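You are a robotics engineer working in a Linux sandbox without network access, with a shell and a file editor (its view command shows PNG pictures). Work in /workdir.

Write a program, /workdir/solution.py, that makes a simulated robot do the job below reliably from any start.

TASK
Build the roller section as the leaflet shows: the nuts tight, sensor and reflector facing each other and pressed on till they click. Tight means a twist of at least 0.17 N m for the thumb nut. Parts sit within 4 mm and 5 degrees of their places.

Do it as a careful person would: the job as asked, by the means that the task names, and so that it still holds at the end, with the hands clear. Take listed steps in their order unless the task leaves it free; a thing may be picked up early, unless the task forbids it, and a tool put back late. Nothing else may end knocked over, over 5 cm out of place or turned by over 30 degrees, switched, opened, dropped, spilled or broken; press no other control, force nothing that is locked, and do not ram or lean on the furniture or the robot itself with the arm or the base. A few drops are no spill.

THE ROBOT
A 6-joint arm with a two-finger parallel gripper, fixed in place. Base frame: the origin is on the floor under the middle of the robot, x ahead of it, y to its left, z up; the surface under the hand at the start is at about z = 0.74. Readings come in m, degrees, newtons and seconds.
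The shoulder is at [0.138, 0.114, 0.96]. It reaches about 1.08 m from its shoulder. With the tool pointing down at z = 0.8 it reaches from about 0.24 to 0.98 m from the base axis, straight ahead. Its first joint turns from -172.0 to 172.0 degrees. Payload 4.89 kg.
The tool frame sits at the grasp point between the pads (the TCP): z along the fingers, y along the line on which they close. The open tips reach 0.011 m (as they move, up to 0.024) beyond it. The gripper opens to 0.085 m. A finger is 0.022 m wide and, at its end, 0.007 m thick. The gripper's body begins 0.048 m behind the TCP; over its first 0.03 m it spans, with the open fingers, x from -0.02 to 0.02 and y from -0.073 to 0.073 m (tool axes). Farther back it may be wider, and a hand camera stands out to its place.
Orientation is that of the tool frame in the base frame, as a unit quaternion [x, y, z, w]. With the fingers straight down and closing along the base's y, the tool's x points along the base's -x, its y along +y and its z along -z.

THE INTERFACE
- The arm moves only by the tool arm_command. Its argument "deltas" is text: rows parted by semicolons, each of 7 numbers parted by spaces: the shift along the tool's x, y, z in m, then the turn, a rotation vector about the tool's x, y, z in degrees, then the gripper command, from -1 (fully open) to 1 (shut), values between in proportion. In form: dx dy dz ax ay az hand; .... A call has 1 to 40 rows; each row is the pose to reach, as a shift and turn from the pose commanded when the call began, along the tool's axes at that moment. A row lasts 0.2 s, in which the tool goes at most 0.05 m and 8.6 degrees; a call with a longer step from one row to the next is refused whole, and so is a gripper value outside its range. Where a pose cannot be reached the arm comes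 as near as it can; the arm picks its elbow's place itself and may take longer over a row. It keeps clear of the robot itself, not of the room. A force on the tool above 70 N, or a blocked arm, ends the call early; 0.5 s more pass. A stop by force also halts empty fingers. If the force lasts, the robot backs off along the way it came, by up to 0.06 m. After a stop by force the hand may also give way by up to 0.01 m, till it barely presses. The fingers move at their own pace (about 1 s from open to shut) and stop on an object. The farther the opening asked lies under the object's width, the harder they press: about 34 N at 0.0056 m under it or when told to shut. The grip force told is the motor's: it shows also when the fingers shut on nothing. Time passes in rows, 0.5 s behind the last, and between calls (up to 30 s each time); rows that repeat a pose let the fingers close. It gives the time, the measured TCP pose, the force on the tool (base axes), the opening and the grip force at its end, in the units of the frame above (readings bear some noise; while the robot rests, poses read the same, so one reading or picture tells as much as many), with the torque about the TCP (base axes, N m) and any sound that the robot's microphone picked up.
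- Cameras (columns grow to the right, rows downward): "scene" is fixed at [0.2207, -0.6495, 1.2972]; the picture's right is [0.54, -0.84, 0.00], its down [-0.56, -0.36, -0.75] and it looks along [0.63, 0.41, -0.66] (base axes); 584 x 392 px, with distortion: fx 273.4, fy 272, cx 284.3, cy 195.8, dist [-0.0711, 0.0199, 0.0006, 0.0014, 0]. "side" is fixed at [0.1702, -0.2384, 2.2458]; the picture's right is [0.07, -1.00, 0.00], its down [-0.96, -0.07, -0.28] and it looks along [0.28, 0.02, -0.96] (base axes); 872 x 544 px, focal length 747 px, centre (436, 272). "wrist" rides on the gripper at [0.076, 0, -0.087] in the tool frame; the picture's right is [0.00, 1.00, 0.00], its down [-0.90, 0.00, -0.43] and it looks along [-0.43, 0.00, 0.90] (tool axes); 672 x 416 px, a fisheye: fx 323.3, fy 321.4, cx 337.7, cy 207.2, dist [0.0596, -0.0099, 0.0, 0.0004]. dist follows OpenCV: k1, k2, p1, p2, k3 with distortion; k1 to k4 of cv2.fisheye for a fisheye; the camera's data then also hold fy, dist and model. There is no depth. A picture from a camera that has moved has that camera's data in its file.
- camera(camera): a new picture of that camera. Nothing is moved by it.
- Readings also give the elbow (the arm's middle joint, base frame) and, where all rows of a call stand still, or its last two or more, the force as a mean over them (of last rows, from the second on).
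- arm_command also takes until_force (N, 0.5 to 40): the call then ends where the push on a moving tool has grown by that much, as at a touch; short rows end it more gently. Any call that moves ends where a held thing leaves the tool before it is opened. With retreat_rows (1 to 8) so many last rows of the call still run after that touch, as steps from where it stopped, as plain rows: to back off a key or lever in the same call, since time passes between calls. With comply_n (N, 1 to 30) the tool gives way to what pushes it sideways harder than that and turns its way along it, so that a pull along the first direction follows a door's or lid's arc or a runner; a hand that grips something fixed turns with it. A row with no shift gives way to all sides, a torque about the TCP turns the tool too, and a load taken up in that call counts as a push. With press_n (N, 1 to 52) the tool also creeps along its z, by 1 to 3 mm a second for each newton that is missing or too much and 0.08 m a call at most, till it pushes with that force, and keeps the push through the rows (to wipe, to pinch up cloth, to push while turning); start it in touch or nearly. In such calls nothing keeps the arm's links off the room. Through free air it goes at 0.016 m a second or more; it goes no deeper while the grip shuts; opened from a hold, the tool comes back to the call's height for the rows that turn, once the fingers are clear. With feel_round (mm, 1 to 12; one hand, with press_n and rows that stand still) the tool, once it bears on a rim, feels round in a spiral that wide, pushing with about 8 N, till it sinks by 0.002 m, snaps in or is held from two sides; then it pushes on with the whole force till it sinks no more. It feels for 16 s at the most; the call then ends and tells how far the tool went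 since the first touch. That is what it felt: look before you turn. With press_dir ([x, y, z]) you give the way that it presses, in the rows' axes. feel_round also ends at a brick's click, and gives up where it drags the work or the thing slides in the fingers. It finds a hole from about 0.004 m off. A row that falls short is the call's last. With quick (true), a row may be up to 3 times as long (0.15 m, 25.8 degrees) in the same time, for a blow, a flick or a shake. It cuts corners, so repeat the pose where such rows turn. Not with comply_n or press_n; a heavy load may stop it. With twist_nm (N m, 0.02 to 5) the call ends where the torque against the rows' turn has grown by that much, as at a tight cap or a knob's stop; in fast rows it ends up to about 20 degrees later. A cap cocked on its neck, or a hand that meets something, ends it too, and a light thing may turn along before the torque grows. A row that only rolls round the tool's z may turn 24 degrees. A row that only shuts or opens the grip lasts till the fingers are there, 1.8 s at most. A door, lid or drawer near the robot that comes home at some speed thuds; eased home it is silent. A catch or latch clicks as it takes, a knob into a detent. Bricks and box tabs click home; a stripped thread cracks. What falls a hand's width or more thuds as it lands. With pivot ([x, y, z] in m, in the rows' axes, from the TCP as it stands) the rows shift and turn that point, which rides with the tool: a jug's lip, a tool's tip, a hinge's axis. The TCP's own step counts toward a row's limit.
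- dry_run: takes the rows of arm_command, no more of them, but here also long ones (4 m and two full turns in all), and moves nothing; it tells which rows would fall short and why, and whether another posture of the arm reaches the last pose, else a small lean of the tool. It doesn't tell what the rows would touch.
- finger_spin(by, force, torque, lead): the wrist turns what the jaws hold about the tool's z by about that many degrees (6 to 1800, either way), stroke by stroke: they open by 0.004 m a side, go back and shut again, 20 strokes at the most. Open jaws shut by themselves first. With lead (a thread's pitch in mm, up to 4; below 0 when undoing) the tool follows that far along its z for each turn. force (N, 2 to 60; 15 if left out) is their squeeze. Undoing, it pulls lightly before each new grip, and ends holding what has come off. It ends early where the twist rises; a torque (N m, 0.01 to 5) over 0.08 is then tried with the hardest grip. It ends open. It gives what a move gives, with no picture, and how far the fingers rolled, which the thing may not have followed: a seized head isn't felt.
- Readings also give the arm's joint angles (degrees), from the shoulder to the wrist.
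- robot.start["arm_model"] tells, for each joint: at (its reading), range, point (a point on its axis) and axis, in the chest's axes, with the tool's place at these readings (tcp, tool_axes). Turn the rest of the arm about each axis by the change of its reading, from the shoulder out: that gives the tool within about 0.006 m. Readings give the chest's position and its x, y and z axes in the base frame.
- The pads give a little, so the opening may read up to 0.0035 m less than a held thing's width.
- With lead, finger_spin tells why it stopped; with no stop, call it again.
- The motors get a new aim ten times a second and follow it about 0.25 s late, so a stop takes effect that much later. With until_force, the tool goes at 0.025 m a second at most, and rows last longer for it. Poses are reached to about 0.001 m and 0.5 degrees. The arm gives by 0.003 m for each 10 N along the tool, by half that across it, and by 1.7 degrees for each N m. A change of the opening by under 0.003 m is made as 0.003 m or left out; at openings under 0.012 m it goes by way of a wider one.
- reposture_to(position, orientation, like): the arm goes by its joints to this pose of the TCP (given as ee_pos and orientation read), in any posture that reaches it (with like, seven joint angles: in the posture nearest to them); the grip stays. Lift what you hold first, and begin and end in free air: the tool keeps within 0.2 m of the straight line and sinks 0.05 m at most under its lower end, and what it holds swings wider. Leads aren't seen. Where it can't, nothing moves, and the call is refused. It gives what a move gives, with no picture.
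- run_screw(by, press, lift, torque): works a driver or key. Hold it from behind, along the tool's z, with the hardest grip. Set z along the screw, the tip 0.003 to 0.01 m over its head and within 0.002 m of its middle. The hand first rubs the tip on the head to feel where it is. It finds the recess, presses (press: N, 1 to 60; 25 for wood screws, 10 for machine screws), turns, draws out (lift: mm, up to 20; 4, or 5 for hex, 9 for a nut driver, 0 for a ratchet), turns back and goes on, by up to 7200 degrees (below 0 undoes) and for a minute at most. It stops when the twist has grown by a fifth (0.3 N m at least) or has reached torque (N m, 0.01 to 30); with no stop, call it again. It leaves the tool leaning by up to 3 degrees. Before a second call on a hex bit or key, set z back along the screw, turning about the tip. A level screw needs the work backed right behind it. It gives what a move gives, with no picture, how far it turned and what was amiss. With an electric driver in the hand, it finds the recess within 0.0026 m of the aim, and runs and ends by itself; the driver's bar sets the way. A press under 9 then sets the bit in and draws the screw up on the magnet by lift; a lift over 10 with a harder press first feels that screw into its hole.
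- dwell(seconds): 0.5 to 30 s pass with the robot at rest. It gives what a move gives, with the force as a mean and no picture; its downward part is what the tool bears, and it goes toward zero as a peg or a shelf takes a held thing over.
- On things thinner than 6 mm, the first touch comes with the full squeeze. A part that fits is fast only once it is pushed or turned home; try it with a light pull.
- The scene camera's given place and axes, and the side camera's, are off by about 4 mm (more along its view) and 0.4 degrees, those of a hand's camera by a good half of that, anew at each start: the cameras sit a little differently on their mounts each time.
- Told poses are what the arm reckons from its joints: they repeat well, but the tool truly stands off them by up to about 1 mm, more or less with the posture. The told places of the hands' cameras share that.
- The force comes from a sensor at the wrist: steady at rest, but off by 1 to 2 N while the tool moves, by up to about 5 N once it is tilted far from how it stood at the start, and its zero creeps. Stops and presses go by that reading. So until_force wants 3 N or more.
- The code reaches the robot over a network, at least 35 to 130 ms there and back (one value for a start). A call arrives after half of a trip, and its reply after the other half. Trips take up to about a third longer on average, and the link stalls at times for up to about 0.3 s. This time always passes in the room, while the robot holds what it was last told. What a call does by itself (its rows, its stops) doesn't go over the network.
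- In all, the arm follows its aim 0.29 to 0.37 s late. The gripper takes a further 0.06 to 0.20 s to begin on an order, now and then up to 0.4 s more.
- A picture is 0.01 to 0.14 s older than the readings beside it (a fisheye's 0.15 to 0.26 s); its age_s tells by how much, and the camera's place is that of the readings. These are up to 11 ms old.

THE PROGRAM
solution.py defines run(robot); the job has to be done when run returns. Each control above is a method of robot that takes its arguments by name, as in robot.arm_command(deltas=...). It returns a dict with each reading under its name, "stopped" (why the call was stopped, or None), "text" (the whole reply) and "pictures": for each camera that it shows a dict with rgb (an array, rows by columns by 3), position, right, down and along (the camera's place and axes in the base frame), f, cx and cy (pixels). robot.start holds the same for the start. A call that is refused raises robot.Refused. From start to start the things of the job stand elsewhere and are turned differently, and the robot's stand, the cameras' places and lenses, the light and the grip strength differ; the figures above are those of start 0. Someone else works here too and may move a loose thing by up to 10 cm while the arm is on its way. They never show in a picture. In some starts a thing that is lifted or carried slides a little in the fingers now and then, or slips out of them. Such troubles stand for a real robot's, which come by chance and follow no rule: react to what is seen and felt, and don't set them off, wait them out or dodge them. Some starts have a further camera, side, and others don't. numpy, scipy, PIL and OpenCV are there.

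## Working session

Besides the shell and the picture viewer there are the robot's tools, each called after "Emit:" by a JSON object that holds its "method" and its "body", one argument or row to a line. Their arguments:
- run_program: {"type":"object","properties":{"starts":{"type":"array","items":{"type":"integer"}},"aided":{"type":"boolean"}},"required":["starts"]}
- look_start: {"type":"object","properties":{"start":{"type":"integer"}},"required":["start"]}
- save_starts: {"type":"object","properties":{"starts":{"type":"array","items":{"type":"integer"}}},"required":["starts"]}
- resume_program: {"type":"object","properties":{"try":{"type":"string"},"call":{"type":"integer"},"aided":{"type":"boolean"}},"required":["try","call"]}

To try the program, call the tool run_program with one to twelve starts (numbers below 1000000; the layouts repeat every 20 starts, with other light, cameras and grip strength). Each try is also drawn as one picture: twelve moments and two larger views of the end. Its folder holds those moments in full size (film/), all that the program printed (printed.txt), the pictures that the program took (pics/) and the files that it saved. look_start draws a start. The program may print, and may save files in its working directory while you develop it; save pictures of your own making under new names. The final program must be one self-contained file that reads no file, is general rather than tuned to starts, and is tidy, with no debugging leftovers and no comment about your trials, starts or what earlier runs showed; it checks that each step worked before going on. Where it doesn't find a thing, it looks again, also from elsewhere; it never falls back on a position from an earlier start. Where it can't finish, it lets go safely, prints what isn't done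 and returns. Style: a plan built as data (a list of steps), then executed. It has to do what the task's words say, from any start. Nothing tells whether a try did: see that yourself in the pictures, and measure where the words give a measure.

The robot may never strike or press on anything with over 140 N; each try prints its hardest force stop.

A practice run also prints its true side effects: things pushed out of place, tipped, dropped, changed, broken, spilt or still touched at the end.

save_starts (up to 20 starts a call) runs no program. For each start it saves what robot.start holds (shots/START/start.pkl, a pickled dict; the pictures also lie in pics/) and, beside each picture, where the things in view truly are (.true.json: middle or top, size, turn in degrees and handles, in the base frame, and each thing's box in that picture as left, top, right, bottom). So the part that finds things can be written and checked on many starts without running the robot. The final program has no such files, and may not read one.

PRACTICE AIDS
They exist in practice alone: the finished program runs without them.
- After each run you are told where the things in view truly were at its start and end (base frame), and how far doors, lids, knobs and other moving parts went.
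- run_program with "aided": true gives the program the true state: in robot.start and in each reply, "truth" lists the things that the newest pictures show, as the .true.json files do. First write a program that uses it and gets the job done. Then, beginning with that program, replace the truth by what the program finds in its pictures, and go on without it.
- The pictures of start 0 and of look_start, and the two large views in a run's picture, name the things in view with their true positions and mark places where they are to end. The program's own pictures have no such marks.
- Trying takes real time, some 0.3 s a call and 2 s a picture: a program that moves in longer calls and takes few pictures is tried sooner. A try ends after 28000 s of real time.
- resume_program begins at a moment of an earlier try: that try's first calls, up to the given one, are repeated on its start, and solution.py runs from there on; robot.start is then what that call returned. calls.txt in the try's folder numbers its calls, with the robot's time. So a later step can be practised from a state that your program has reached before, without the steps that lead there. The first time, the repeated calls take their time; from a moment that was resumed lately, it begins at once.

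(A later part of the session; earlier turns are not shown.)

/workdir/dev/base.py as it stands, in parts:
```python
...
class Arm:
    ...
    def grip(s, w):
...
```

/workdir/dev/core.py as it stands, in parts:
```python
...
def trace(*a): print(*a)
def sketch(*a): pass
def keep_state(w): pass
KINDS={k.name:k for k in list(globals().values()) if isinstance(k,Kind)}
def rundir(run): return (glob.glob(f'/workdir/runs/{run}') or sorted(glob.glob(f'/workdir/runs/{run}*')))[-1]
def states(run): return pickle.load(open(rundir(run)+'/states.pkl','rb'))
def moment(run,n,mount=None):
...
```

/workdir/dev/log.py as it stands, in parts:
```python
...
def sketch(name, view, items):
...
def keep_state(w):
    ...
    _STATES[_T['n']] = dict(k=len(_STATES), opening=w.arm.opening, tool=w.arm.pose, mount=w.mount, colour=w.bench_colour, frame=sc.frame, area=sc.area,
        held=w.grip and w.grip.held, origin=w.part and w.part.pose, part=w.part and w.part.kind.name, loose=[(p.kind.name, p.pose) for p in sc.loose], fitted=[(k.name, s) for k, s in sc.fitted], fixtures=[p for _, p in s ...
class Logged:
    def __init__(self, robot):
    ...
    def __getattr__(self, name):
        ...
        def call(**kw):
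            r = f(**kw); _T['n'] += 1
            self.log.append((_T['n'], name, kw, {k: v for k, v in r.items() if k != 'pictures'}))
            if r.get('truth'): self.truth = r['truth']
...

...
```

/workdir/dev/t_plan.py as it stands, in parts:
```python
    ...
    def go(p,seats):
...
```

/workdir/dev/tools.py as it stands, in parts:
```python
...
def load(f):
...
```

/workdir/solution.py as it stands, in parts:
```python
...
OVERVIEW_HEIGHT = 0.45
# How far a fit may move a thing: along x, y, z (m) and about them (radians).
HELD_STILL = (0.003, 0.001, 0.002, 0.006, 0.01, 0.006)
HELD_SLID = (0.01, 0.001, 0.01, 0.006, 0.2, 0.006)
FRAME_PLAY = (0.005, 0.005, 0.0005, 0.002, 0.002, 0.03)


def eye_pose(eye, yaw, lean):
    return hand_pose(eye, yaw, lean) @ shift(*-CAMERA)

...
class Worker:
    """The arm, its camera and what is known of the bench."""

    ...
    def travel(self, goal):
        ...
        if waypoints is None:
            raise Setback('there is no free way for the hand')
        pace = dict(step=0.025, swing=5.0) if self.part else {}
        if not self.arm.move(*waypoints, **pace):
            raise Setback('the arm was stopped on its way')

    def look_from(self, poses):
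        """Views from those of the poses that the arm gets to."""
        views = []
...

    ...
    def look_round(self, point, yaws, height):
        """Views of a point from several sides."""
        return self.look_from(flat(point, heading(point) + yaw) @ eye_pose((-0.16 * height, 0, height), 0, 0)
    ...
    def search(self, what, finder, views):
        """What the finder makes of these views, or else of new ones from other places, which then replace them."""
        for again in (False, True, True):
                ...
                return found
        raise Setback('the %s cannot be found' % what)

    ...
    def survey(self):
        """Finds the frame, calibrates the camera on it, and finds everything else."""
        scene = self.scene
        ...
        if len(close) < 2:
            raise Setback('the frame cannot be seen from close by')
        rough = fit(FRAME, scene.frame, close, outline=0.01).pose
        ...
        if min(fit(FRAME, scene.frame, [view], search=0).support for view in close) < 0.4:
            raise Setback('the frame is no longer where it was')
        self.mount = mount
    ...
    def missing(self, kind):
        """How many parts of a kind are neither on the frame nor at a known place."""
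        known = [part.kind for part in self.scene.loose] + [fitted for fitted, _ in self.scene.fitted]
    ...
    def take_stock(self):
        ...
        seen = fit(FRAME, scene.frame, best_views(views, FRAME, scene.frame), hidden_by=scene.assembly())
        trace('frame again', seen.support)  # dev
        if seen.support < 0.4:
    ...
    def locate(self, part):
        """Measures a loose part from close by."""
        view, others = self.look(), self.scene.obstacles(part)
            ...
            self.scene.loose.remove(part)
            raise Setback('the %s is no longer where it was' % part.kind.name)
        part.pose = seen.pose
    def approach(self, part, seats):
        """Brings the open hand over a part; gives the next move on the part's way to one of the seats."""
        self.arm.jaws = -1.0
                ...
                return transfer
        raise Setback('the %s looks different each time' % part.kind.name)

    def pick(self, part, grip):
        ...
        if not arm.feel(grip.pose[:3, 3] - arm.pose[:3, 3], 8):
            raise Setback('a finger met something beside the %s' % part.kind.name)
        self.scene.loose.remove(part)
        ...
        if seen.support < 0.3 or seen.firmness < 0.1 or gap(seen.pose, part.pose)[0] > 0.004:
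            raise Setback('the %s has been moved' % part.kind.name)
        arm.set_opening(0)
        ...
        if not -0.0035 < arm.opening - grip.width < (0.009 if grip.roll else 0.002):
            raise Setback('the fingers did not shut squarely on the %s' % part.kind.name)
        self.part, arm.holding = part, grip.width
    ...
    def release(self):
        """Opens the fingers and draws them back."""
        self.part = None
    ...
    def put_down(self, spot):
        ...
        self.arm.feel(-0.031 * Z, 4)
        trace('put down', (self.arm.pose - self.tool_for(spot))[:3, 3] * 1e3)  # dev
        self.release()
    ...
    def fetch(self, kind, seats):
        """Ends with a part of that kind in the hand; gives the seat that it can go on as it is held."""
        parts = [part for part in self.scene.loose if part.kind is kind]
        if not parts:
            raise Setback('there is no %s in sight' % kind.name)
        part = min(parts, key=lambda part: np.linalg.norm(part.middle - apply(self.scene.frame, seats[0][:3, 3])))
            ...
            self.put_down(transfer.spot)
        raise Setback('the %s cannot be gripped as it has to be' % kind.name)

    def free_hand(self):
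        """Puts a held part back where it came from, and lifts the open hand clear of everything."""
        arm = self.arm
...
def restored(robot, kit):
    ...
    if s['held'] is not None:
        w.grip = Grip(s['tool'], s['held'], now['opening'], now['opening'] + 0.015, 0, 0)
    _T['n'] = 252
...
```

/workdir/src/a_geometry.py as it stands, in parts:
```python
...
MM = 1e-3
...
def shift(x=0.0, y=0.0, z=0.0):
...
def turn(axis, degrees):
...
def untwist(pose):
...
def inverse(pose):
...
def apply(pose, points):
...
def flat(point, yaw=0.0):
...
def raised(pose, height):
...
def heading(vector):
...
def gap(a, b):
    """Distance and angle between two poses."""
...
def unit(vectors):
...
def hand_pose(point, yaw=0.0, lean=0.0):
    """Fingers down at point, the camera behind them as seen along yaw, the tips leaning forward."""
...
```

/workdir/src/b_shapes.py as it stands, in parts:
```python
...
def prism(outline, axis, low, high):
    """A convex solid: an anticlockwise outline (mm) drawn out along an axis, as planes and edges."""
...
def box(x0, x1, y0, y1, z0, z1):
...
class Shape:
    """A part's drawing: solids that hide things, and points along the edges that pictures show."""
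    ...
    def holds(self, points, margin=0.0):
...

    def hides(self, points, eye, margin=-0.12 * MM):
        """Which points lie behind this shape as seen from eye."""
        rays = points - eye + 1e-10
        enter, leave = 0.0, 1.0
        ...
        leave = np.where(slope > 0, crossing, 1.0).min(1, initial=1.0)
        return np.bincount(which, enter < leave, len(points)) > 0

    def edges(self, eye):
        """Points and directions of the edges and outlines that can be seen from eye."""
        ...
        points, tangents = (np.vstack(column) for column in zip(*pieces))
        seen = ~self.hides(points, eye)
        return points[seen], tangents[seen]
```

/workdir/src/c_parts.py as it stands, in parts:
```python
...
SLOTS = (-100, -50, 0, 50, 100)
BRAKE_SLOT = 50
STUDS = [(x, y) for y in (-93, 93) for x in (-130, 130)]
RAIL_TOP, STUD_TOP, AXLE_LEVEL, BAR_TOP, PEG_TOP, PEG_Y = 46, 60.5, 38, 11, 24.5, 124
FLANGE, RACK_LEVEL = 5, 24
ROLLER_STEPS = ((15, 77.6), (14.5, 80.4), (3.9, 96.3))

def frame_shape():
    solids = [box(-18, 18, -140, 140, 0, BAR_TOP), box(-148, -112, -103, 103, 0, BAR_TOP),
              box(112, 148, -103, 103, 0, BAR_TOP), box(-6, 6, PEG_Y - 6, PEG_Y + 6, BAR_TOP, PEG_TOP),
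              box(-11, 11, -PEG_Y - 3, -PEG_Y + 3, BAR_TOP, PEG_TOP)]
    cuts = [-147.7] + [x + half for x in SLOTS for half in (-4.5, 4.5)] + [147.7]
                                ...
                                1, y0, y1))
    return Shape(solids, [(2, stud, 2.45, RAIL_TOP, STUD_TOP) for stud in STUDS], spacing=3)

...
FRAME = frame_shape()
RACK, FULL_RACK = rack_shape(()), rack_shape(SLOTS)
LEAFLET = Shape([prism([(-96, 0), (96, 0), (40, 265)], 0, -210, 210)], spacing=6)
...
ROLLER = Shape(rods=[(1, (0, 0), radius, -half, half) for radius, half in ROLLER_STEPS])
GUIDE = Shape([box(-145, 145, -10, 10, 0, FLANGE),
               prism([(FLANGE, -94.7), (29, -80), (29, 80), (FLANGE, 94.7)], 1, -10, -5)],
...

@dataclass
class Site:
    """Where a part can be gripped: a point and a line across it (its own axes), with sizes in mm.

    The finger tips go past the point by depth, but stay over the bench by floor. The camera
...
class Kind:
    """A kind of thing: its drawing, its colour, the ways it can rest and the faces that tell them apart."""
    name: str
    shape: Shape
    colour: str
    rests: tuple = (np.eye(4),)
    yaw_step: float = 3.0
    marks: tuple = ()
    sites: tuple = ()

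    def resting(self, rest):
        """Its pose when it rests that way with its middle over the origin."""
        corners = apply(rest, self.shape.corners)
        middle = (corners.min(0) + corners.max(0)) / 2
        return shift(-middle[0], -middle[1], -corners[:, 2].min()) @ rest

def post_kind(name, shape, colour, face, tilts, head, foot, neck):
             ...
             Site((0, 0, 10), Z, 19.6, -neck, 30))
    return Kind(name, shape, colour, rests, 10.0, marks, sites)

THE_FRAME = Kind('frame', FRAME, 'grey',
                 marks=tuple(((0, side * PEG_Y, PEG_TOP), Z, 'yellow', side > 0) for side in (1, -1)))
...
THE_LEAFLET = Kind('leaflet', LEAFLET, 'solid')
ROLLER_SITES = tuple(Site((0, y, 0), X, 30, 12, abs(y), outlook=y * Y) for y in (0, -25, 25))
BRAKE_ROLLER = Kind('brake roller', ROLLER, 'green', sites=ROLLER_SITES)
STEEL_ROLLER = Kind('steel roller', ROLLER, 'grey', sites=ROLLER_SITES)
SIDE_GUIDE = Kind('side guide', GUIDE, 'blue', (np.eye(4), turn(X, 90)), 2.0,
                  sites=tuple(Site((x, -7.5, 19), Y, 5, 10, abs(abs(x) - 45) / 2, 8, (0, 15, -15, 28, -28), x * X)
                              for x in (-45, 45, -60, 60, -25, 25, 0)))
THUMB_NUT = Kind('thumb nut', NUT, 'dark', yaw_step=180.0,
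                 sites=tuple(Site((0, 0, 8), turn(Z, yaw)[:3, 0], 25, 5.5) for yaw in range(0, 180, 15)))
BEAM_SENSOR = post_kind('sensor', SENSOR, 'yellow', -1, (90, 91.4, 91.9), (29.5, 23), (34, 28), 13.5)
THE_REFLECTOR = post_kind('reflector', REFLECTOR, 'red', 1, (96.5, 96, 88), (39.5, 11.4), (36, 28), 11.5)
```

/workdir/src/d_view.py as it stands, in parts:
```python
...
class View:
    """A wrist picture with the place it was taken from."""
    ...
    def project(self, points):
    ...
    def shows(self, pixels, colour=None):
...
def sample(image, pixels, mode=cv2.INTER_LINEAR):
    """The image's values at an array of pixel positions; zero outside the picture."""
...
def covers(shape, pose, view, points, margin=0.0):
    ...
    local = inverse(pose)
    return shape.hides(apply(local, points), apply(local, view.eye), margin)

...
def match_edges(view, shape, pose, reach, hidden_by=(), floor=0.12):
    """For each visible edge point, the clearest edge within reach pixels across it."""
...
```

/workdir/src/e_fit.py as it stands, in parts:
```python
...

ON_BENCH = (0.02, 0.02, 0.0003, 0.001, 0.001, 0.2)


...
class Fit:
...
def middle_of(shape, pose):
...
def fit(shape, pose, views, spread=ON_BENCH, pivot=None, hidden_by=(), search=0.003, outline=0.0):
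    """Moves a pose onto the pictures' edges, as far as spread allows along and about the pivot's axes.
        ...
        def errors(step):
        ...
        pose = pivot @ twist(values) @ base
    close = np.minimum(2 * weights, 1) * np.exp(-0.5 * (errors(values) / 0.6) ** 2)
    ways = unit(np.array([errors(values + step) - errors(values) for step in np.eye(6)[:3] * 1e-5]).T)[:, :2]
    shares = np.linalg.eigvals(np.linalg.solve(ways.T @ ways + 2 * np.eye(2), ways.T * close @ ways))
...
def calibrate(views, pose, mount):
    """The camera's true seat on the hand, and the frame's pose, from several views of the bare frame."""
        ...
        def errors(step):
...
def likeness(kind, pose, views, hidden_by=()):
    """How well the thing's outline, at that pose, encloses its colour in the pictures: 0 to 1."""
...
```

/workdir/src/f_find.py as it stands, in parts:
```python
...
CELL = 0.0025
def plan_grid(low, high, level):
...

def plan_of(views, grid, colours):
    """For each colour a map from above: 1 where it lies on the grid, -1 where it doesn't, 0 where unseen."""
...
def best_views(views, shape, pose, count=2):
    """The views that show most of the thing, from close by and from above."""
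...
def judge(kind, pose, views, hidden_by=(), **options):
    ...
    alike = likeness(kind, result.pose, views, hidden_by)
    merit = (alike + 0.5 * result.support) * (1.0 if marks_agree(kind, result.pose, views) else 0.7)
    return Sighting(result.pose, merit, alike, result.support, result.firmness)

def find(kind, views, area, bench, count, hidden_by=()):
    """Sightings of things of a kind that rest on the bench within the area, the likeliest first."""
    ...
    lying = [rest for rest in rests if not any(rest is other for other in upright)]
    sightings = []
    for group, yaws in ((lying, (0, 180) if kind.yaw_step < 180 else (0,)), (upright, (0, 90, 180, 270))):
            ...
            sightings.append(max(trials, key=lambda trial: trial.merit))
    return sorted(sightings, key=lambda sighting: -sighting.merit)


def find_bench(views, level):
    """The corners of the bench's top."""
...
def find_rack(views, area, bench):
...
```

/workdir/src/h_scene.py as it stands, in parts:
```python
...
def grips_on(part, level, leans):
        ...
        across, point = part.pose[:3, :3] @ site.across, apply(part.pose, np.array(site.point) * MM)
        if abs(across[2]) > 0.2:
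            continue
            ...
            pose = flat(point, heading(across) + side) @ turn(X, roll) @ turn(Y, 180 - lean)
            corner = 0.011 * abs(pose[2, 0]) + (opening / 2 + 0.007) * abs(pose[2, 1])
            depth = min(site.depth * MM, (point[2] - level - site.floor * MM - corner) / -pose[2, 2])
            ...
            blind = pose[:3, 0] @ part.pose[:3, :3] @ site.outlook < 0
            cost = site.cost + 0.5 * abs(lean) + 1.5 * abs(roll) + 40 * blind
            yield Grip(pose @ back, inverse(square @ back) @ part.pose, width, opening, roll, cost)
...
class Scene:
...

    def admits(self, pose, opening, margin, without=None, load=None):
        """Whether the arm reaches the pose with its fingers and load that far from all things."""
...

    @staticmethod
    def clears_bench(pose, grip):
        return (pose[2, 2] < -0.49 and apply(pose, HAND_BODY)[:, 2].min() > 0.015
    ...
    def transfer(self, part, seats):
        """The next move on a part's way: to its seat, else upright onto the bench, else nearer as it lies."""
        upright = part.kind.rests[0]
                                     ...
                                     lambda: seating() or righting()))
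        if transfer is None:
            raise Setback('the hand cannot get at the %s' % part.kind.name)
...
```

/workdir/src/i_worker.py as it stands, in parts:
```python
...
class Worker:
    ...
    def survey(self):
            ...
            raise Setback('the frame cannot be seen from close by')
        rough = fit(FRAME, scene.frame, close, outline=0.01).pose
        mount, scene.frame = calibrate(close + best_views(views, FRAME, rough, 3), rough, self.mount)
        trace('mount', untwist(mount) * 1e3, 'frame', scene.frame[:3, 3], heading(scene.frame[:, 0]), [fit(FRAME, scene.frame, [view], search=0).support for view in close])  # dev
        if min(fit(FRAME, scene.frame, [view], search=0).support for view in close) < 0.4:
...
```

```bash
cd /workdir/dev; export OMP_NUM_THREADS=1; grep -h " mount" ../runs/013_start{1,2,4,8,9,13}/trace.txt | cut -c1-140; sed -e 's/^P=dict.*/P=dict(B=11,mx=18,my=140,e0=112,e1=147.7,y0=83,y1=103,pg=6,P=24.5,bx=11,by=3,sh=4.5,F=33.9,C=42.5,cw=1.4,R=46,sr=2.45,S=60.5)/' t_frame.py > /tmp/t2.py; cp /tmp/t2.py t_frame2.py; python3 t_frame2.py | tail -16
```

```text
 21 mount [1.41 0.03 -4.74 -2.91 1.78 2.03] frame [0.7066 -0.0213 0.7389] -89.9 (0.711 0.642 0.679 0.681)
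 21 mount [1.84 0.14 0.58 -3.29 2.73 -1.01] frame [0.7114 -0.0401 0.7407] -179.90549678871614 (0.696 0.697 0.681 0.708)
 21 mount [-0.35 -0.19 2.55 -5.18 -0.07 4.73] frame [0.5175 -0.1363 0.7378] -8.09 (0.757 0.756 0.713 0.751)
 21 mount [1.78 -0.27 -1.05 -1.6 -0.09 1.46] frame [0.5598 -0.1023 0.7396] 10.5 (0.798 0.778 0.789 0.823)
 21 mount [-2.85 0.98 1.63 0.19 -0.58 -0.04] frame [0.596 -0.039 0.741] -174.91352790616045 (0.751 0.762 0.73 0.763)
 21 mount [0.69 -0.84 -0.63 0.71 3.86 0.39] frame [0.6765 -0.0922 0.7409] -80.1 (0.723 0.594 0.727 0.719)
[ 1.6402  0.7054 -4.5707 -0.4925  1.5194  0.477 ] 0.67 0.23720985634656522
[ 2.1359  0.6552  0.8721 -1.3019  1.2931  0.2997] 0.73 0.20394336796303314
[-0.1696  0.3956  2.7874 -2.9949  0.6766  0.3635] 0.75 0.5877101481548408
[ 1.4314 -0.0798 -0.9646 -0.8259  1.2318  0.3626] 0.81 0.11356565713915856
[-2.5196  0.7283  1.6826 -0.548  -1.5789 -0.3724] 0.76 0.12597342845654946
[ 1.1977 -0.7724 -0.5478  1.0833  2.0344  0.7808] 0.69 0.2783241075857701
0.7698684370545821
{'B': 11, 'mx': 18, 'my': 139.4, 'e0': 112, 'e1': 147.7, 'y0': 83, 'y1': 103, 'pg': 6, 'P': 24.5, 'bx': 11, 'by': 3, 'sh': 4.5, 'F': 33.9, 'C': 42.5, 'cw': 1.4, 'R': 46, 'sr': 1.85, 'S': 60.5}
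[ 1.6435  0.679  -4.5506 -0.572   1.523   0.4739] 0.68 0.20376425745916027
[ 2.1217  0.635   0.8581 -1.3733  1.3384  0.3218] 0.73 0.1747258637835314
[-0.1869  0.4219  2.764  -2.9471  0.7275  0.3787] 0.75 0.6120103874883709
[ 1.3804 -0.0747 -0.95   -0.8187  1.3631  0.4297] 0.82 0.11024022375116793
[-2.5718  0.6355  1.6479 -0.8241 -1.4424 -0.2958] 0.77 0.12862379759670528
[ 1.1927 -0.7452 -0.5178  1.2134  2.0693  0.8021] 0.7 0.24670409602833843
0.7737721414312868
{'B': 11, 'mx': 17.75, 'my': 139.65, 'e0': 112, 'e1': 147.7, 'y0': 83, 'y1': 103, 'pg': 5.75, 'P': 24.5, 'bx': 10.75, 'by': 2.75, 'sh': 4.5, 'F': 33.9, 'C': 42.5, 'cw': 1.65, 'R': 46, 'sr': 1.85, 'S': 60.5}
```

```bash
cd /workdir; python3 - <<'E'
def sub(f,a,b,n=1):
    s=open(f).read(); assert a in s,(f,a); open(f,'w').write(s.replace(a,b,n))
f='src/c_parts.py'
sub(f,"PEG_Y = 46, 60.5, 38, 11, 24.5, 124","PEG_Y = 47, 61.5, 39, 12, 25.5, 124")
sub(f,"((15, 77.6), (14.5, 80.4), (3.9, 96.3))","((15, 77.6), (14.9, 81), (4.1, 96))")
sub(f,'''box(-18, 18, -140, 140, 0, BAR_TOP), box(-148, -112, -103, 103, 0, BAR_TOP),
              box(112, 148, -103, 103, 0, BAR_TOP), box(-6, 6, PEG_Y - 6, PEG_Y + 6, BAR_TOP, PEG_TOP),
              box(-11, 11, -PEG_Y - 3, -PEG_Y + 3, BAR_TOP, PEG_TOP)]''','''box(-17.8, 17.8, -139.7, 139.7, 1, BAR_TOP), box(-147.7, -112, -103, 103, 1, BAR_TOP),
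              box(112, 147.7, -103, 103, 1, BAR_TOP), box(-5.8, 5.8, PEG_Y - 5.8, PEG_Y + 5.8, BAR_TOP, PEG_TOP),
              box(-10.8, 10.8, -PEG_Y - 2.8, -PEG_Y + 2.8, BAR_TOP, PEG_TOP)]''')
s=open(f).read(); s=s.replace("33.9","35").replace("42.5","43.5").replace("(1.4 if","(1.6 if").replace("stud, 2.45,","stud, 2.3,"); open(f,'w').write(s)
sub('src/i_worker.py',"        rough = fit(FRAME, scene.frame, close, outline=0.01).pose\n","        rough = fit(FRAME, scene.frame, close, outline=0.01).pose\n        rough = flat((*rough[:2, 3], scene.level), heading(rough[:, 0]))\n")
E
cd dev; export OMP_NUM_THREADS=1; cat >> core.py <<'E'
import re,os
def remount(run):
    f=rundir(run)+'/mount2.pkl'
    if not os.path.exists(f):
        S=states(run); ns=sorted(S); tr=open(rundir(run)+'/trace.txt').read()
        nm=int(re.search(r'(?m)^ *(\d+) mount',tr)[1]); after=S[[n for n in ns if n>nm][0]]
        vs=[moment(run,n,after['mount'])[0] for n in ns if n<=nm]; p=after['frame']; p=flat((*p[:2,3],.74),heading(p[:,0]))
        m,p=calibrate(vs[-4:]+best_views(vs[:-4],FRAME,p,3),p,after['mount']); m,p=calibrate(vs[-4:]+best_views(vs[:-4],FRAME,p,3),p,m)
        print(run,untwist(m)*1e3,p[:3,3]); pickle.dump(m,open(f,'wb'))
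    return pickle.load(open(f,'rb'))
def calls(run,pat): return [int(x) for x in re.findall(r'(?m)^ *(\d+) '+pat,open(rundir(run)+'/trace.txt').read())]
E
cat > t_model2.py <<'E'
from core import *
def refine(name,P,mk,per):
    K=KINDS[name]; data=[]
    for st in (1,2,4,8,9,12,13,14):
        run='013_start%d'%st; m=remount(run); S=states(run)
        for n in calls(run,'between '+name)[per]:
            n0=max(k for k in S if k<n); _,sc,s=moment(run,n0,m)
            p=min([q for q in sc.loose if q.kind is K],key=lambda q:np.linalg.norm(q.middle-S[n]['tool'][:3,3])).pose
            vs=[moment(run,k,m)[0] for k in (n0,n)]
            if name=='brake roller': p=flat((*p[:2,3],.764),heading(p[:,0]))
            elif p[2,2]<.99: continue
            else: p=flat((*p[:2,3],.74),heading(p[:,0]))
            data.append([vs,p])
    def score(sh):
        t=0
        for vs,pose in data:
            for v in vs:
                m=match_edges(v,sh,pose,4); e=m.errors(v,inverse(v.pose)@pose); t+=(np.minimum(2*m.weights,1)*np.exp(-.5*(e/.9)**2)).mean()
        return t/len(data)/2
    for it in range(4):
        sh=mk(P); sup=[]
        for d in data:
            r=fit(sh,d[1],d[0],(.003,.003,.00001,.0001,.0001,.03),search=0.002 if it==0 else 0); d[1]=r.pose; sup.append(r.support)
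        for k in P:
            c=[P[k]+x for x in ((-.8,-.4,0,.4,.8) if it<2 else (-.2,0,.2))]; P[k]=round(max(c,key=lambda x:score(mk({**P,k:x}))-1e-3*abs(x-P[k])),2)
        print(name,len(data),np.round(np.mean(sup),3),end=' ')
    print('\n',P, np.round([ (fit(mk(P),d[1],d[0],(.003,.003,.003,.0001,.0001,.03),search=0).pose-d[1])[2,3]*1e3 for d in data],1))
refine('side guide',dict(x=145,y=10,z0=0.5,F=5.5,w0=94.7,w1=80,H=30,wy=-5,hr=3.5),lambda p:Shape([box(-p['x'],p['x'],-p['y'],p['y'],p['z0'],p['F']),prism([(p['F'],-p['w0']),(p['H'],-p['w1']),(p['H'],p['w1']),(p['F'],p['w0'])],1,-p['y'],p['wy'])],holes=[(2,(x,0),p['hr'],p['F']) for x in (-130,130)]),slice(0,1))
refine('thumb nut',dict(r=12.4,z0=5.2,z1=15.7,hr=2.8),lambda p:Shape(rods=[(2,(0,0),p['r'],p['z0'],p['z1']),(2,(0,0),7,0,p['z0'])],holes=[(2,(0,0),p['hr'],p['z1'])],spacing=1),slice(1,3))
refine('sensor',dict(z0=.3,fx=16.8,fy=13.6,fz=20,nx=9,ny=8.5,h0=59,h1=90,hx=14.5,y0=-11,y1=11.5,lz=74.3,lr=10),lambda p:Shape([box(-p['fx'],p['fx'],-p['fy'],p['fy'],p['z0'],p['fz']),box(-p['nx'],p['nx'],-p['ny'],p['ny'],p['fz'],p['h0']),box(-p['hx'],p['hx'],p['y0'],p['y1'],p['h0'],p['h1'])],holes=[(1,(p['lz'],0),p['lr'],p['y0'])],spacing=1.2),slice(0,5))
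refine('reflector',dict(z0=.3,fx=17.8,fy=13.7,fz=19.8,nx=8.8,ny=5,h0=56.9,h1=92,hx=19.6,y0=-5.2,y1=5.0,px=17.2,p0=59,p1=89.9,py=6.2),lambda p:Shape([box(-p['fx'],p['fx'],-p['fy'],p['fy'],p['z0'],p['fz']),box(-p['nx'],p['nx'],-p['ny'],p['ny'],p['fz'],p['h0']),box(-p['hx'],p['hx'],p['y0'],p['y1'],p['h0'],p['h1']),box(-p['px'],p['px'],p['y1'],max(p['py'],p['y1']+.3),p['p0'],p['p1'])],spacing=1.2),slice(0,5))
refine('brake roller',dict(r0=15,h0=77.6,r1=14.9,h1=81,r2=4.1,h2=96),lambda p:Shape(rods=[(1,(0,0),p['r%d'%i],-p['h%d'%i],p['h%d'%i]) for i in range(3)]),slice(0,1))
E
time python3 t_model2.py
```

```text
013_start1 [ 1.5433  1.0241 -6.4176 -2.2879  1.129   2.7981] [ 0.7066 -0.0214  0.74  ]
013_start2 [ 1.9178  0.2429  0.4333 -3.1473  2.5537 -1.0636] [ 0.7114 -0.0401  0.74  ]
013_start4 [-0.3717  1.7001 -0.0999 -3.1403  0.4008  3.6152] [ 0.5176 -0.1363  0.74  ]
013_start8 [ 1.7574  0.6925 -2.1619 -0.2324  0.0712  1.3443] [ 0.5598 -0.1024  0.74  ]
013_start9 [-2.7897  0.9185  1.6762  0.0873 -0.6959 -0.1816] [ 0.596 -0.039  0.74 ]
013_start12 [-0.5379 -0.6515  0.0379  0.1518 -0.0336  2.5937] [ 0.6405 -0.1426  0.74  ]
013_start13 [ 0.7689 -0.8226 -0.5768  0.7494  3.5986  0.4108] [ 0.6765 -0.0922  0.74  ]
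013_start14 [ 1.5582  1.6848  2.3705 -4.262  -1.9307  2.0406] [ 0.6661 -0.0896  0.74  ]
side guide 8 0.774 side guide 8 0.78 side guide 8 0.78 side guide 8 0.793 
 {'x': 145, 'y': 10, 'z0': 0.5, 'F': 6.1, 'w0': 94.7, 'w1': 80, 'H': 30.2, 'wy': -4.8, 'hr': 3.7} [-0.2  0.2 -0.2 -0.3 -0.3  0.2  0.1 -0. ]
thumb nut 16 0.649 thumb nut 16 0.648 thumb nut 16 0.649 thumb nut 16 0.682 
 {'r': 12.6, 'z0': 5.4, 'z1': 15.7, 'hr': 2.8} [-0.1 -0.9 -0.3 -0.6 -0.3 -0.  -0.9 -0.2 -0.7  0.3 -0.1  0.1  0.2  0.8 -0.3 -0.8]
sensor 8 0.524 sensor 8 0.608 sensor 8 0.611 sensor 8 0.625 
 {'z0': 1.1, 'fx': 16.8, 'fy': 13.6, 'fz': 20, 'nx': 8.6, 'ny': 8.3, 'h0': 60.0, 'h1': 89.2, 'hx': 14.3, 'y0': -11.2, 'y1': 11.3, 'lz': 73.3, 'lr': 9.6} [ 0.   0.1  0.9 -0.1  0.5  0.   0.6 -0.1]
reflector 8 0.702 reflector 8 0.707 reflector 8 0.707 reflector 8 0.724 
 {'z0': 0.3, 'fx': 17.8, 'fy': 13.7, 'fz': 19.2, 'nx': 8.8, 'ny': 5.2, 'h0': 56.7, 'h1': 91.8, 'hx': 19.6, 'y0': -5.2, 'y1': 5.0, 'px': 17.2, 'p0': 58.8, 'p1': 89.7, 'py': 6.4} [-0.6 -0.5  0.2 -0.2 -0.4  0.1 -0.1 -0.2]
brake roller 8 0.671 brake roller 8 0.674 brake roller 8 0.674 brake roller 8 0.682 
 {'r0': 15, 'h0': 77.6, 'r1': 15.1, 'h1': 81, 'r2': 4.1, 'h2': 96.4} [-0.3  0.   0.   0.1  0.1  0.2 -0.4  0.3]
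real	1m10.411s
user	1m7.954s
sys	0m0.616s
```

```bash
cd /workdir; for s in 1 2 4 8 9 10 11 12 13 14; do sed -n '/STEP reflector/,$p' runs/013_start$s/trace.txt | grep -E "^ *[0-9]+ (touch|pressed|held)" | tail -3 | grep -v held | tr '\n' ' ' | cut -c1-200; echo; done; grep -h -A1 "shut" runs/013_start1/trace.txt | head -0; python3 - <<'E'
import pickle,numpy as np
L=pickle.load(open('/workdir/runs/013_start1/log.pkl','rb'))
for n,name,kw,r in L:
    if 26<n<36 or 108<n<116: print(n,r.get('contact_force'),r.get('mean force'),r.get('ft_torque'),r.get('opening'),r.get('grasp_force'))
E
```

```text
326 touch reflector [-0.05 0.18 3.07] 327 pressed 22 [-0.85 -0.02 1.57] [-5.25 -0.87 19.36] snap 

342 touch reflector [0.17 0.97 14.23] 343 pressed 22 [0.37 1.07 1.63] [-3.24 3.66 15.6] snap 

310 touch reflector [0.13 -0.26 1.93] 311 pressed 22 [0.1321 0.0366 0.6267] [-3.25 3.08 19.21] snap 

430 touch reflector [0.21 0.27 2.33] 431 pressed 22 [0.1092 0.268 0.9313] [-3.87 3.36 19.37] snap 

307 touch reflector [0.73 -0.46 13.47] 308 pressed 22 [0.3286 -0.056 1.068] [-4.4 2.96 15.31] snap 

382 touch reflector [-0.92 -0.33 2.95] 383 pressed 22 [-0.715 -0.0274 1.25] [-4.04 2.79 19.02] snap 

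345 touch reflector [-0.13 -0.2 13.61] 346 pressed 22 [-0.5328 -0.0003 1.414] [-4.88 0.98 16.38] snap 

311 touch reflector [-0.29 0.13 14.09] 312 pressed 22 [-0.0855 -0.3673 1.387] [-3.05 2.14 16.61] snap 

405 touch reflector [-0.06 0.23 1.99] 406 pressed 22 [-0.2608 -0.0686 0.8922] [-3.64 1.62 19.53] snap 

325 touch reflector [-0.17 0.92 15.88] 326 pressed 22 [-0.77 0.42 2.48] [-6.11 1.42 14.25] snap 

27 [0.5, 0.2, 0.6] None [-0.01, 0.06, 0.01] 0.0375 0.0
28 None None None None None
29 [0.9, -0.1, 1.8] [0.4, 0.14, 0.83] [0.01, 0.33, 0.02] 0.0297 37.9
30 [0.6, 0.5, -1.3] [0.09, 0.26, -1.19] [-0.05, 0.09, -0.01] 0.0297 38.2
31 [0.0, 0.2, -0.5] [0.5, 0.18, -0.82] [-0.02, 0.01, 0.01] 0.0297 37.7
32 None None None None None
33 [0.5, 0.2, -0.6] [0.4, 0.21, -0.82] [-0.03, 0.07, 0.0] 0.0297 38.1
34 [0.4, -0.3, 0.5] None [0.04, -0.07, 0.0] 0.0297 38.1
35 [0.6, -0.2, 0.6] [0.57, -0.01, 0.49] [0.03, 0.08, 0.01] 0.0389 0.1
109 [0.3, 0.2, 0.6] [0.47, 0.01, 0.43] [-0.02, 0.04, 0.03] 0.02 0.0
110 [0.4, 0.4, 0.9] None [-0.05, 0.05, 0.02] 0.02 0.1
111 None None None None None
112 [0.5, 0.2, 0.6] [0.43, 0.4, 0.82] [0.0, -0.01, 0.01] 0.0048 34.8
113 [0.6, 0.2, 0.0] [0.35, 0.36, -0.04] [-0.03, 0.09, 0.0] 0.0048 35.3
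114 [0.0, 0.1, 0.0] [-0.02, 0.16, 0.05] [0.01, 0.0, 0.01] 0.0048 35.5
115 None None None None None
```

```bash
cd /workdir; cp -r src dev/src_013; python3 - <<'E'
def sub(f,a,b,n=1):
    s=open(f).read(); assert a in s,(f,a); open(f,'w').write(s.replace(a,b,n))
def cut(f,a,b,new):
    s=open(f).read(); i=s.index(a); j=s.index(b,i) if b else len(s); open(f,'w').write(s[:i]+new+s[j:])
f='src/b_shapes.py'
sub(f,'''    def hides(self, points, eye, margin=-0.12 * MM):
        """Which points lie behind this shape as seen from eye."""
''','''    def depths(self, points, eye, margin=0.0):
        """For each point, the share of the way from eye to it that is clear of this shape."""
''')
sub(f,'''        return np.bincount(which, enter < leave, len(points)) > 0

    def edges''','''        depths = np.ones(len(points))
        np.minimum.at(depths, which[enter < leave], enter[enter < leave])
        return depths

    def edges''')
sub(f,"seen = ~self.hides(points, eye)","seen = self.depths(points, eye, -0.12 * MM) == 1")
sub('src/d_view.py',"return shape.hides(apply(local, points), apply(local, view.eye), margin)","return shape.depths(apply(local, points), apply(local, view.eye), margin) < 1")
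f='src/c_parts.py'
sub(f,"FLANGE, RACK_LEVEL = 5, 24","FLANGE, RACK_LEVEL = 6, 24")
sub(f,"(14.9, 81), (4.1, 96))","(14.95, 81), (4.1, 96.3))")
cut(f,"GUIDE = Shape(","\n\n@dataclass\nclass Site",'''GUIDE = Shape([box(-145, 145, -10, 10, 0.4, FLANGE),
               prism([(FLANGE, -94.7), (30.1, -80), (30.1, 80), (FLANGE, 94.7)], 1, -10, -4.9)],
              holes=[(2, (x, 0), 3.6, FLANGE) for x in (-130, 130)])
NUT = Shape(rods=[(2, (0, 0), 12.5, 5.3, 15.7), (2, (0, 0), 7, 0, 5.3)], holes=[(2, (0, 0), 2.8, 15.7)], spacing=1)
SENSOR = Shape([box(-16.8, 16.8, -13.6, 13.6, 0, 19.8), box(-8.7, 8.7, -8.4, 8.4, 19.8, 59.5),
                box(-14.4, 14.4, -11.1, 11.4, 59.5, 89.4)], holes=[(1, (73.7, 0), 9.7, -11.1)], spacing=1.2)
REFLECTOR = Shape([box(-17.8, 17.8, -13.7, 13.7, 0, 19.3), box(-8.8, 8.8, -5.1, 5.1, 19.3, 56.6),
                   box(-19.6, 19.6, -5.2, 5, 56.6, 91.7), box(-17.2, 17.2, 5, 6.3, 58.8, 89.6)], spacing=1.2)
''')
cut(f,'''    """A kind of thing: its drawing''',"    def resting",'''    """A kind of thing: its drawing, its colour, the ways it can rest and the faces that tell them apart.

    Turns are those about the upright that leave its footprint much the same when it stands.
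    """
    name: str
    shape: Shape
    colour: str
    rests: tuple = (np.eye(4),)
    yaw_step: float = 3.0
    turns: tuple = (0, 180)
    marks: tuple = ()
    sites: tuple = ()

''')
sub(f,"rests, 10.0, marks, sites)","rests, 10.0, (0, 90, 180, 270), marks, sites)")
cut(f,"ROLLER_SITES =","SIDE_GUIDE =",'''ROLLER_SITES = tuple(Site((0, y, 0), X, width, depth, abs(y) + 12 - depth, outlook=y * Y) for y, width, depth in
                     [(y, 30, depth) for y in (0, -25, 25, -50, 50) for depth in (12, 5)] + [(-94, 8, 5), (94, 8, 5)])
BRAKE_ROLLER = Kind('brake roller', ROLLER, 'green', turns=(0,), sites=ROLLER_SITES)
STEEL_ROLLER = Kind('steel roller', ROLLER, 'grey', turns=(0,), sites=ROLLER_SITES)
''')
sub(f,"Site((x, -7.5, 19), Y, 5, 10,","Site((x, -7.5, 20), Y, 5, 10.5,")
sub(f,"THUMB_NUT = Kind('thumb nut', NUT, 'dark', yaw_step=180.0,","THUMB_NUT = Kind('thumb nut', NUT, 'dark', (np.eye(4), turn(X, 90), turn(X, 180)), 15.0, (0,),")
sub(f,"Site((0, 0, 8), turn(Z, yaw)[:3, 0], 25, 5.5)","Site((0, 0, 10), turn(Z, yaw)[:3, 0], 25, 7.5)")

f='src/e_fit.py'
sub(f,"    close = np.minimum(2 * weights, 1) * np.exp(-0.5 * (errors(values) / 0.6) ** 2)\n",
"    close = np.minimum(3 * weights, 1) * np.exp(-0.5 * (errors(values) / math.hypot(0.55, 0.17 * MM / grain)) ** 2)\n")
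sub(f,"ON_BENCH = (0.02, 0.02, 0.0003, 0.001, 0.001, 0.2)\n","""# How far a fit may move a thing: along x, y, z (m) and about them (radians).
ON_BENCH = (0.02, 0.02, 0.0003, 0.001, 0.001, 0.2)
ON_THINGS = (0.01, 0.01, 0.005, 0.1, 0.1, 0.2)
ON_SEAT = (0.003, 0.003, 0.002, 0.02, 0.02, 0.05)
FRAME_PLAY = (0.005, 0.005, 0.0005, 0.002, 0.002, 0.03)
HELD_STILL = (0.002, 0.001, 0.0007, 0.006, 0.01, 0.006)
HELD_SLID = (0.01, 0.001, 0.01, 0.006, 0.1, 0.006)
""")

f='src/f_find.py'
cut(f,"def plan_of","@dataclass\nclass Sighting",'''def edge_maps(image, floor):
    """Where the image has edges: the cosine and the sine of twice their angle."""
    down, right = (np.atleast_3d(cv2.Sobel(image, -1, *order)) / 8 for order in ((0, 1), (1, 0)))
    energy = (down ** 2 + right ** 2).mean(2) + floor ** 2
    return [(down ** 2 - right ** 2).mean(2) / energy, 2 * (down * right).mean(2) / energy]


def plan_of(views, grid, colours):
    """Maps from above: for each colour 1 where it lies, -1 where it doesn't, 0 where unseen; then the edges."""
    maps, total = np.zeros((len(colours) + 2, *grid.shape[:2]), np.float32), 1e-3
    for view in views:
        pixels = view.project(grid)
        weight = unit(view.eye - grid)[..., 2] ** 8 * view.shows(pixels)
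        edges = edge_maps(sample(cv2.GaussianBlur(view.soft, (0, 0), 1.0), pixels), 0.25)
        maps += weight * np.array([2 * view.shows(pixels, colour) - 1 for colour in colours] + edges)
        total = total + weight
    return np.float32(maps / total)


def tops(things, points):
    """The height of the uppermost of the things over each point, or else that of the point."""
    eye = points.reshape(-1, 3).mean(0) + 50 * Z
    depths = [shape.depths(apply(inverse(pose), points.reshape(-1, 3)), apply(inverse(pose), eye))
              for shape, pose in things]
    return eye[2] + np.min(depths, 0).reshape(points.shape[:-1]) * (points[..., 2] - eye[2])


def stencils(shape, pose, yaws):
    """For each yaw, weights for the thing's footprint, for a rim round it and for its outline's edges."""
    size = int(np.linalg.norm(apply(pose, shape.corners)[:, :2], axis=1).max() / CELL) + 5
    grid = plan_grid([-size * CELL] * 2, [(size + 0.5) * CELL] * 2, -0.002)
    footprint = np.float32(tops([(shape, pose)], grid) > -0.001)
    widened = cv2.dilate(footprint, cv2.getStructuringElement(cv2.MORPH_ELLIPSE, (7, 7)))
    for yaw in yaws:
        rotation = cv2.getRotationMatrix2D((size, size), yaw, 1.0)
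        inside, rim = (cv2.warpAffine(part, rotation, part.shape) for part in (footprint, widened - footprint))
        edges = edge_maps(cv2.GaussianBlur(inside, (0, 0), 0.6), 0.25)
        yield [inside / inside.sum(), rim / rim.sum(), *(edges / np.hypot(*edges).sum())]


def candidates(kind, rest, views, area, level, count, taken=(), shape=None, yaws=None):
    """The places (flat poses) within the area where the thing's footprint suits the maps best."""
    shape = shape or kind.shape
    yaws = np.arange(0, 180, kind.yaw_step) if yaws is None else yaws
    corners = apply(rest, shape.corners)
    border = np.linalg.norm(corners[:, :2], axis=1).max() + 0.01
    grid = plan_grid(area[0] - border, area[1] + border, level + 0.5 * corners[:, 2].max())
    own, solid, *edges = plan_of(views, grid, (kind.colour, 'solid'))
    layers = [(own + solid) / 2, -0.7 * own, *edges]
    merit = np.array([sum(cv2.filter2D(layer, -1, weights, borderType=cv2.BORDER_CONSTANT)
                          for layer, weights in zip(layers, stencil)) for stencil in stencils(shape, rest, yaws)])
    tinted = cv2.dilate(own, np.ones((7, 7))) > 0 if kind.colour != 'grey' else solid > 0
    best = merit.max(0) * ((grid[..., :2] >= area[0]) & (grid[..., :2] <= area[1])).all(2)
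    best *= tinted | (shape is FRAME)
    for other, place in taken:
        best[best > 0.6] *= ~other.holds(apply(inverse(place), grid[best > 0.6]), 0.003)
    found = []
    while len(found) < count and best.max() > 0.6:
        cell = np.unravel_index(best.argmax(), best.shape)
        found.append(flat((*grid[cell][:2], level), yaws[merit[:, cell[0], cell[1]].argmax()]))
        local = apply(inverse(found[-1] @ rest), grid.reshape(-1, 3))
        near = shape.holds(local, 0.012 if shape is not ROLLER else -0.005).reshape(best.shape)
        best[near | (np.linalg.norm(grid - grid[cell], axis=2) < 0.015)] = 0
    return found


def dropped(shape, pose, things, bench):
    """The pose that the thing comes to when it sinks straight down onto the other things."""
    middle, points = middle_of(shape, pose), apply(pose, shape.hull)
    floor = tops(things, points * (1, 1, 0) + bench * Z)
    ups = unit(np.mgrid[-0.6:0.61:0.03, -0.6:0.61:0.03, 1:2].reshape(3, -1).T)
    heights = (floor - ups @ (points - middle).T).max(1)
    best = np.argmin(heights + 0.002 * np.linalg.norm(ups[:, :2], axis=1))
    tilt = turn(unit(np.cross(ups[best], Z)), math.degrees(math.acos(min(1.0, ups[best, 2]))))
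    return shift(*middle[:2], heights[best]) @ tilt @ shift(*-middle) @ pose


''')
cut(f,"def find(kind","def find_bench",'''def guesses(kind, views, area, level, count, taken):
    """For each likely place at that level, the poses that a thing of the kind could have there."""
    for standing, turns in ((True, kind.turns), (False, (0, 180))):
        rests = [kind.resting(rest) for rest in kind.rests if (abs(rest[2, 2]) > 0.9) == standing]
        for place in candidates(kind, rests[0], views, area, level, count, taken) if rests else ():
            yield [place @ turn(Z, yaw) @ rest for rest in rests for yaw in turns]


def ranked(sightings):
    return sorted(sightings, key=lambda sighting: -sighting.merit)


def find(kind, views, area, bench, count, things=()):
    """Sightings of things of a kind that rest on the bench within the area, the likeliest first."""
    return ranked(ranked(judge(kind, pose, views, things, outline=0.012) for pose in poses)[0]
                  for poses in guesses(kind, views, area, bench, count, things))


def find_fallen(kind, views, area, bench, things):
    """Sightings of things of a kind that lie on or against other things."""
    return [ranked(judge(kind, dropped(kind.shape, pose, things, bench), views, things, spread=ON_THINGS, search=0.007)
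                   for pose in poses)[0]
            for height in (0.01, 0.03, 0.05) for poses in guesses(kind, views, area, bench + height, 6, things)]


''')
sub(f,"merit = (alike + 0.5 * result.support)","merit = (alike + result.support)")
sub(f,"    return sorted(sightings, key=lambda sighting: -sighting.merit)\n\n\ndef find(","    return sorted(sightings, key=lambda sighting: -sighting.merit)\n\n\ndef find(")
s=open(f).read(); i=s.rindex("return sorted(sightings, key=lambda sighting: -sighting.merit)"); open(f,'w').write(s[:i]+"return ranked(sightings)\n")

f='src/h_scene.py'
cut(f,"        if abs(across[2]) > 0.2:","            corner =",'''        slope = math.degrees(math.asin(np.clip(across[2], -1, 1)))
        if abs(slope) > (8 if part.kind.shape is NUT else 35):
            continue
        width = site.width * MM
        opening = width + (0.008 if part.kind.shape is ROLLER else 0.015)
        for side, lean, roll in itertools.product((-1, 1), leans, site.rolls if len(leans) > 1 else (0,)):
            facing = flat(point, heading(across) - 90 * side)
            square = facing @ turn(X, side * slope) @ turn(Y, 180 - lean)
            pose = facing @ turn(X, side * slope * (abs(slope) > 10) + roll) @ turn(Y, 180 - lean)
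''')
sub(f,"cost = site.cost + 0.5 * abs(lean) + 1.5 * abs(roll) + 40 * blind","cost = site.cost + 0.5 * abs(lean) + 1.5 * abs(roll) + abs(slope) + 40 * blind")
cut(f,'''        """The next move on a part's way''',"        if transfer is None:",'''        """The next move on a part's way: to its seat, else upright onto the bench, else to a handier rest."""
        upright = part.kind.rests[0]

        def seating():
            return self.to_seat(part, seats)

        def turning(rest=upright):
            return list(itertools.islice(self.grips(part, LEANS, rest), 8))

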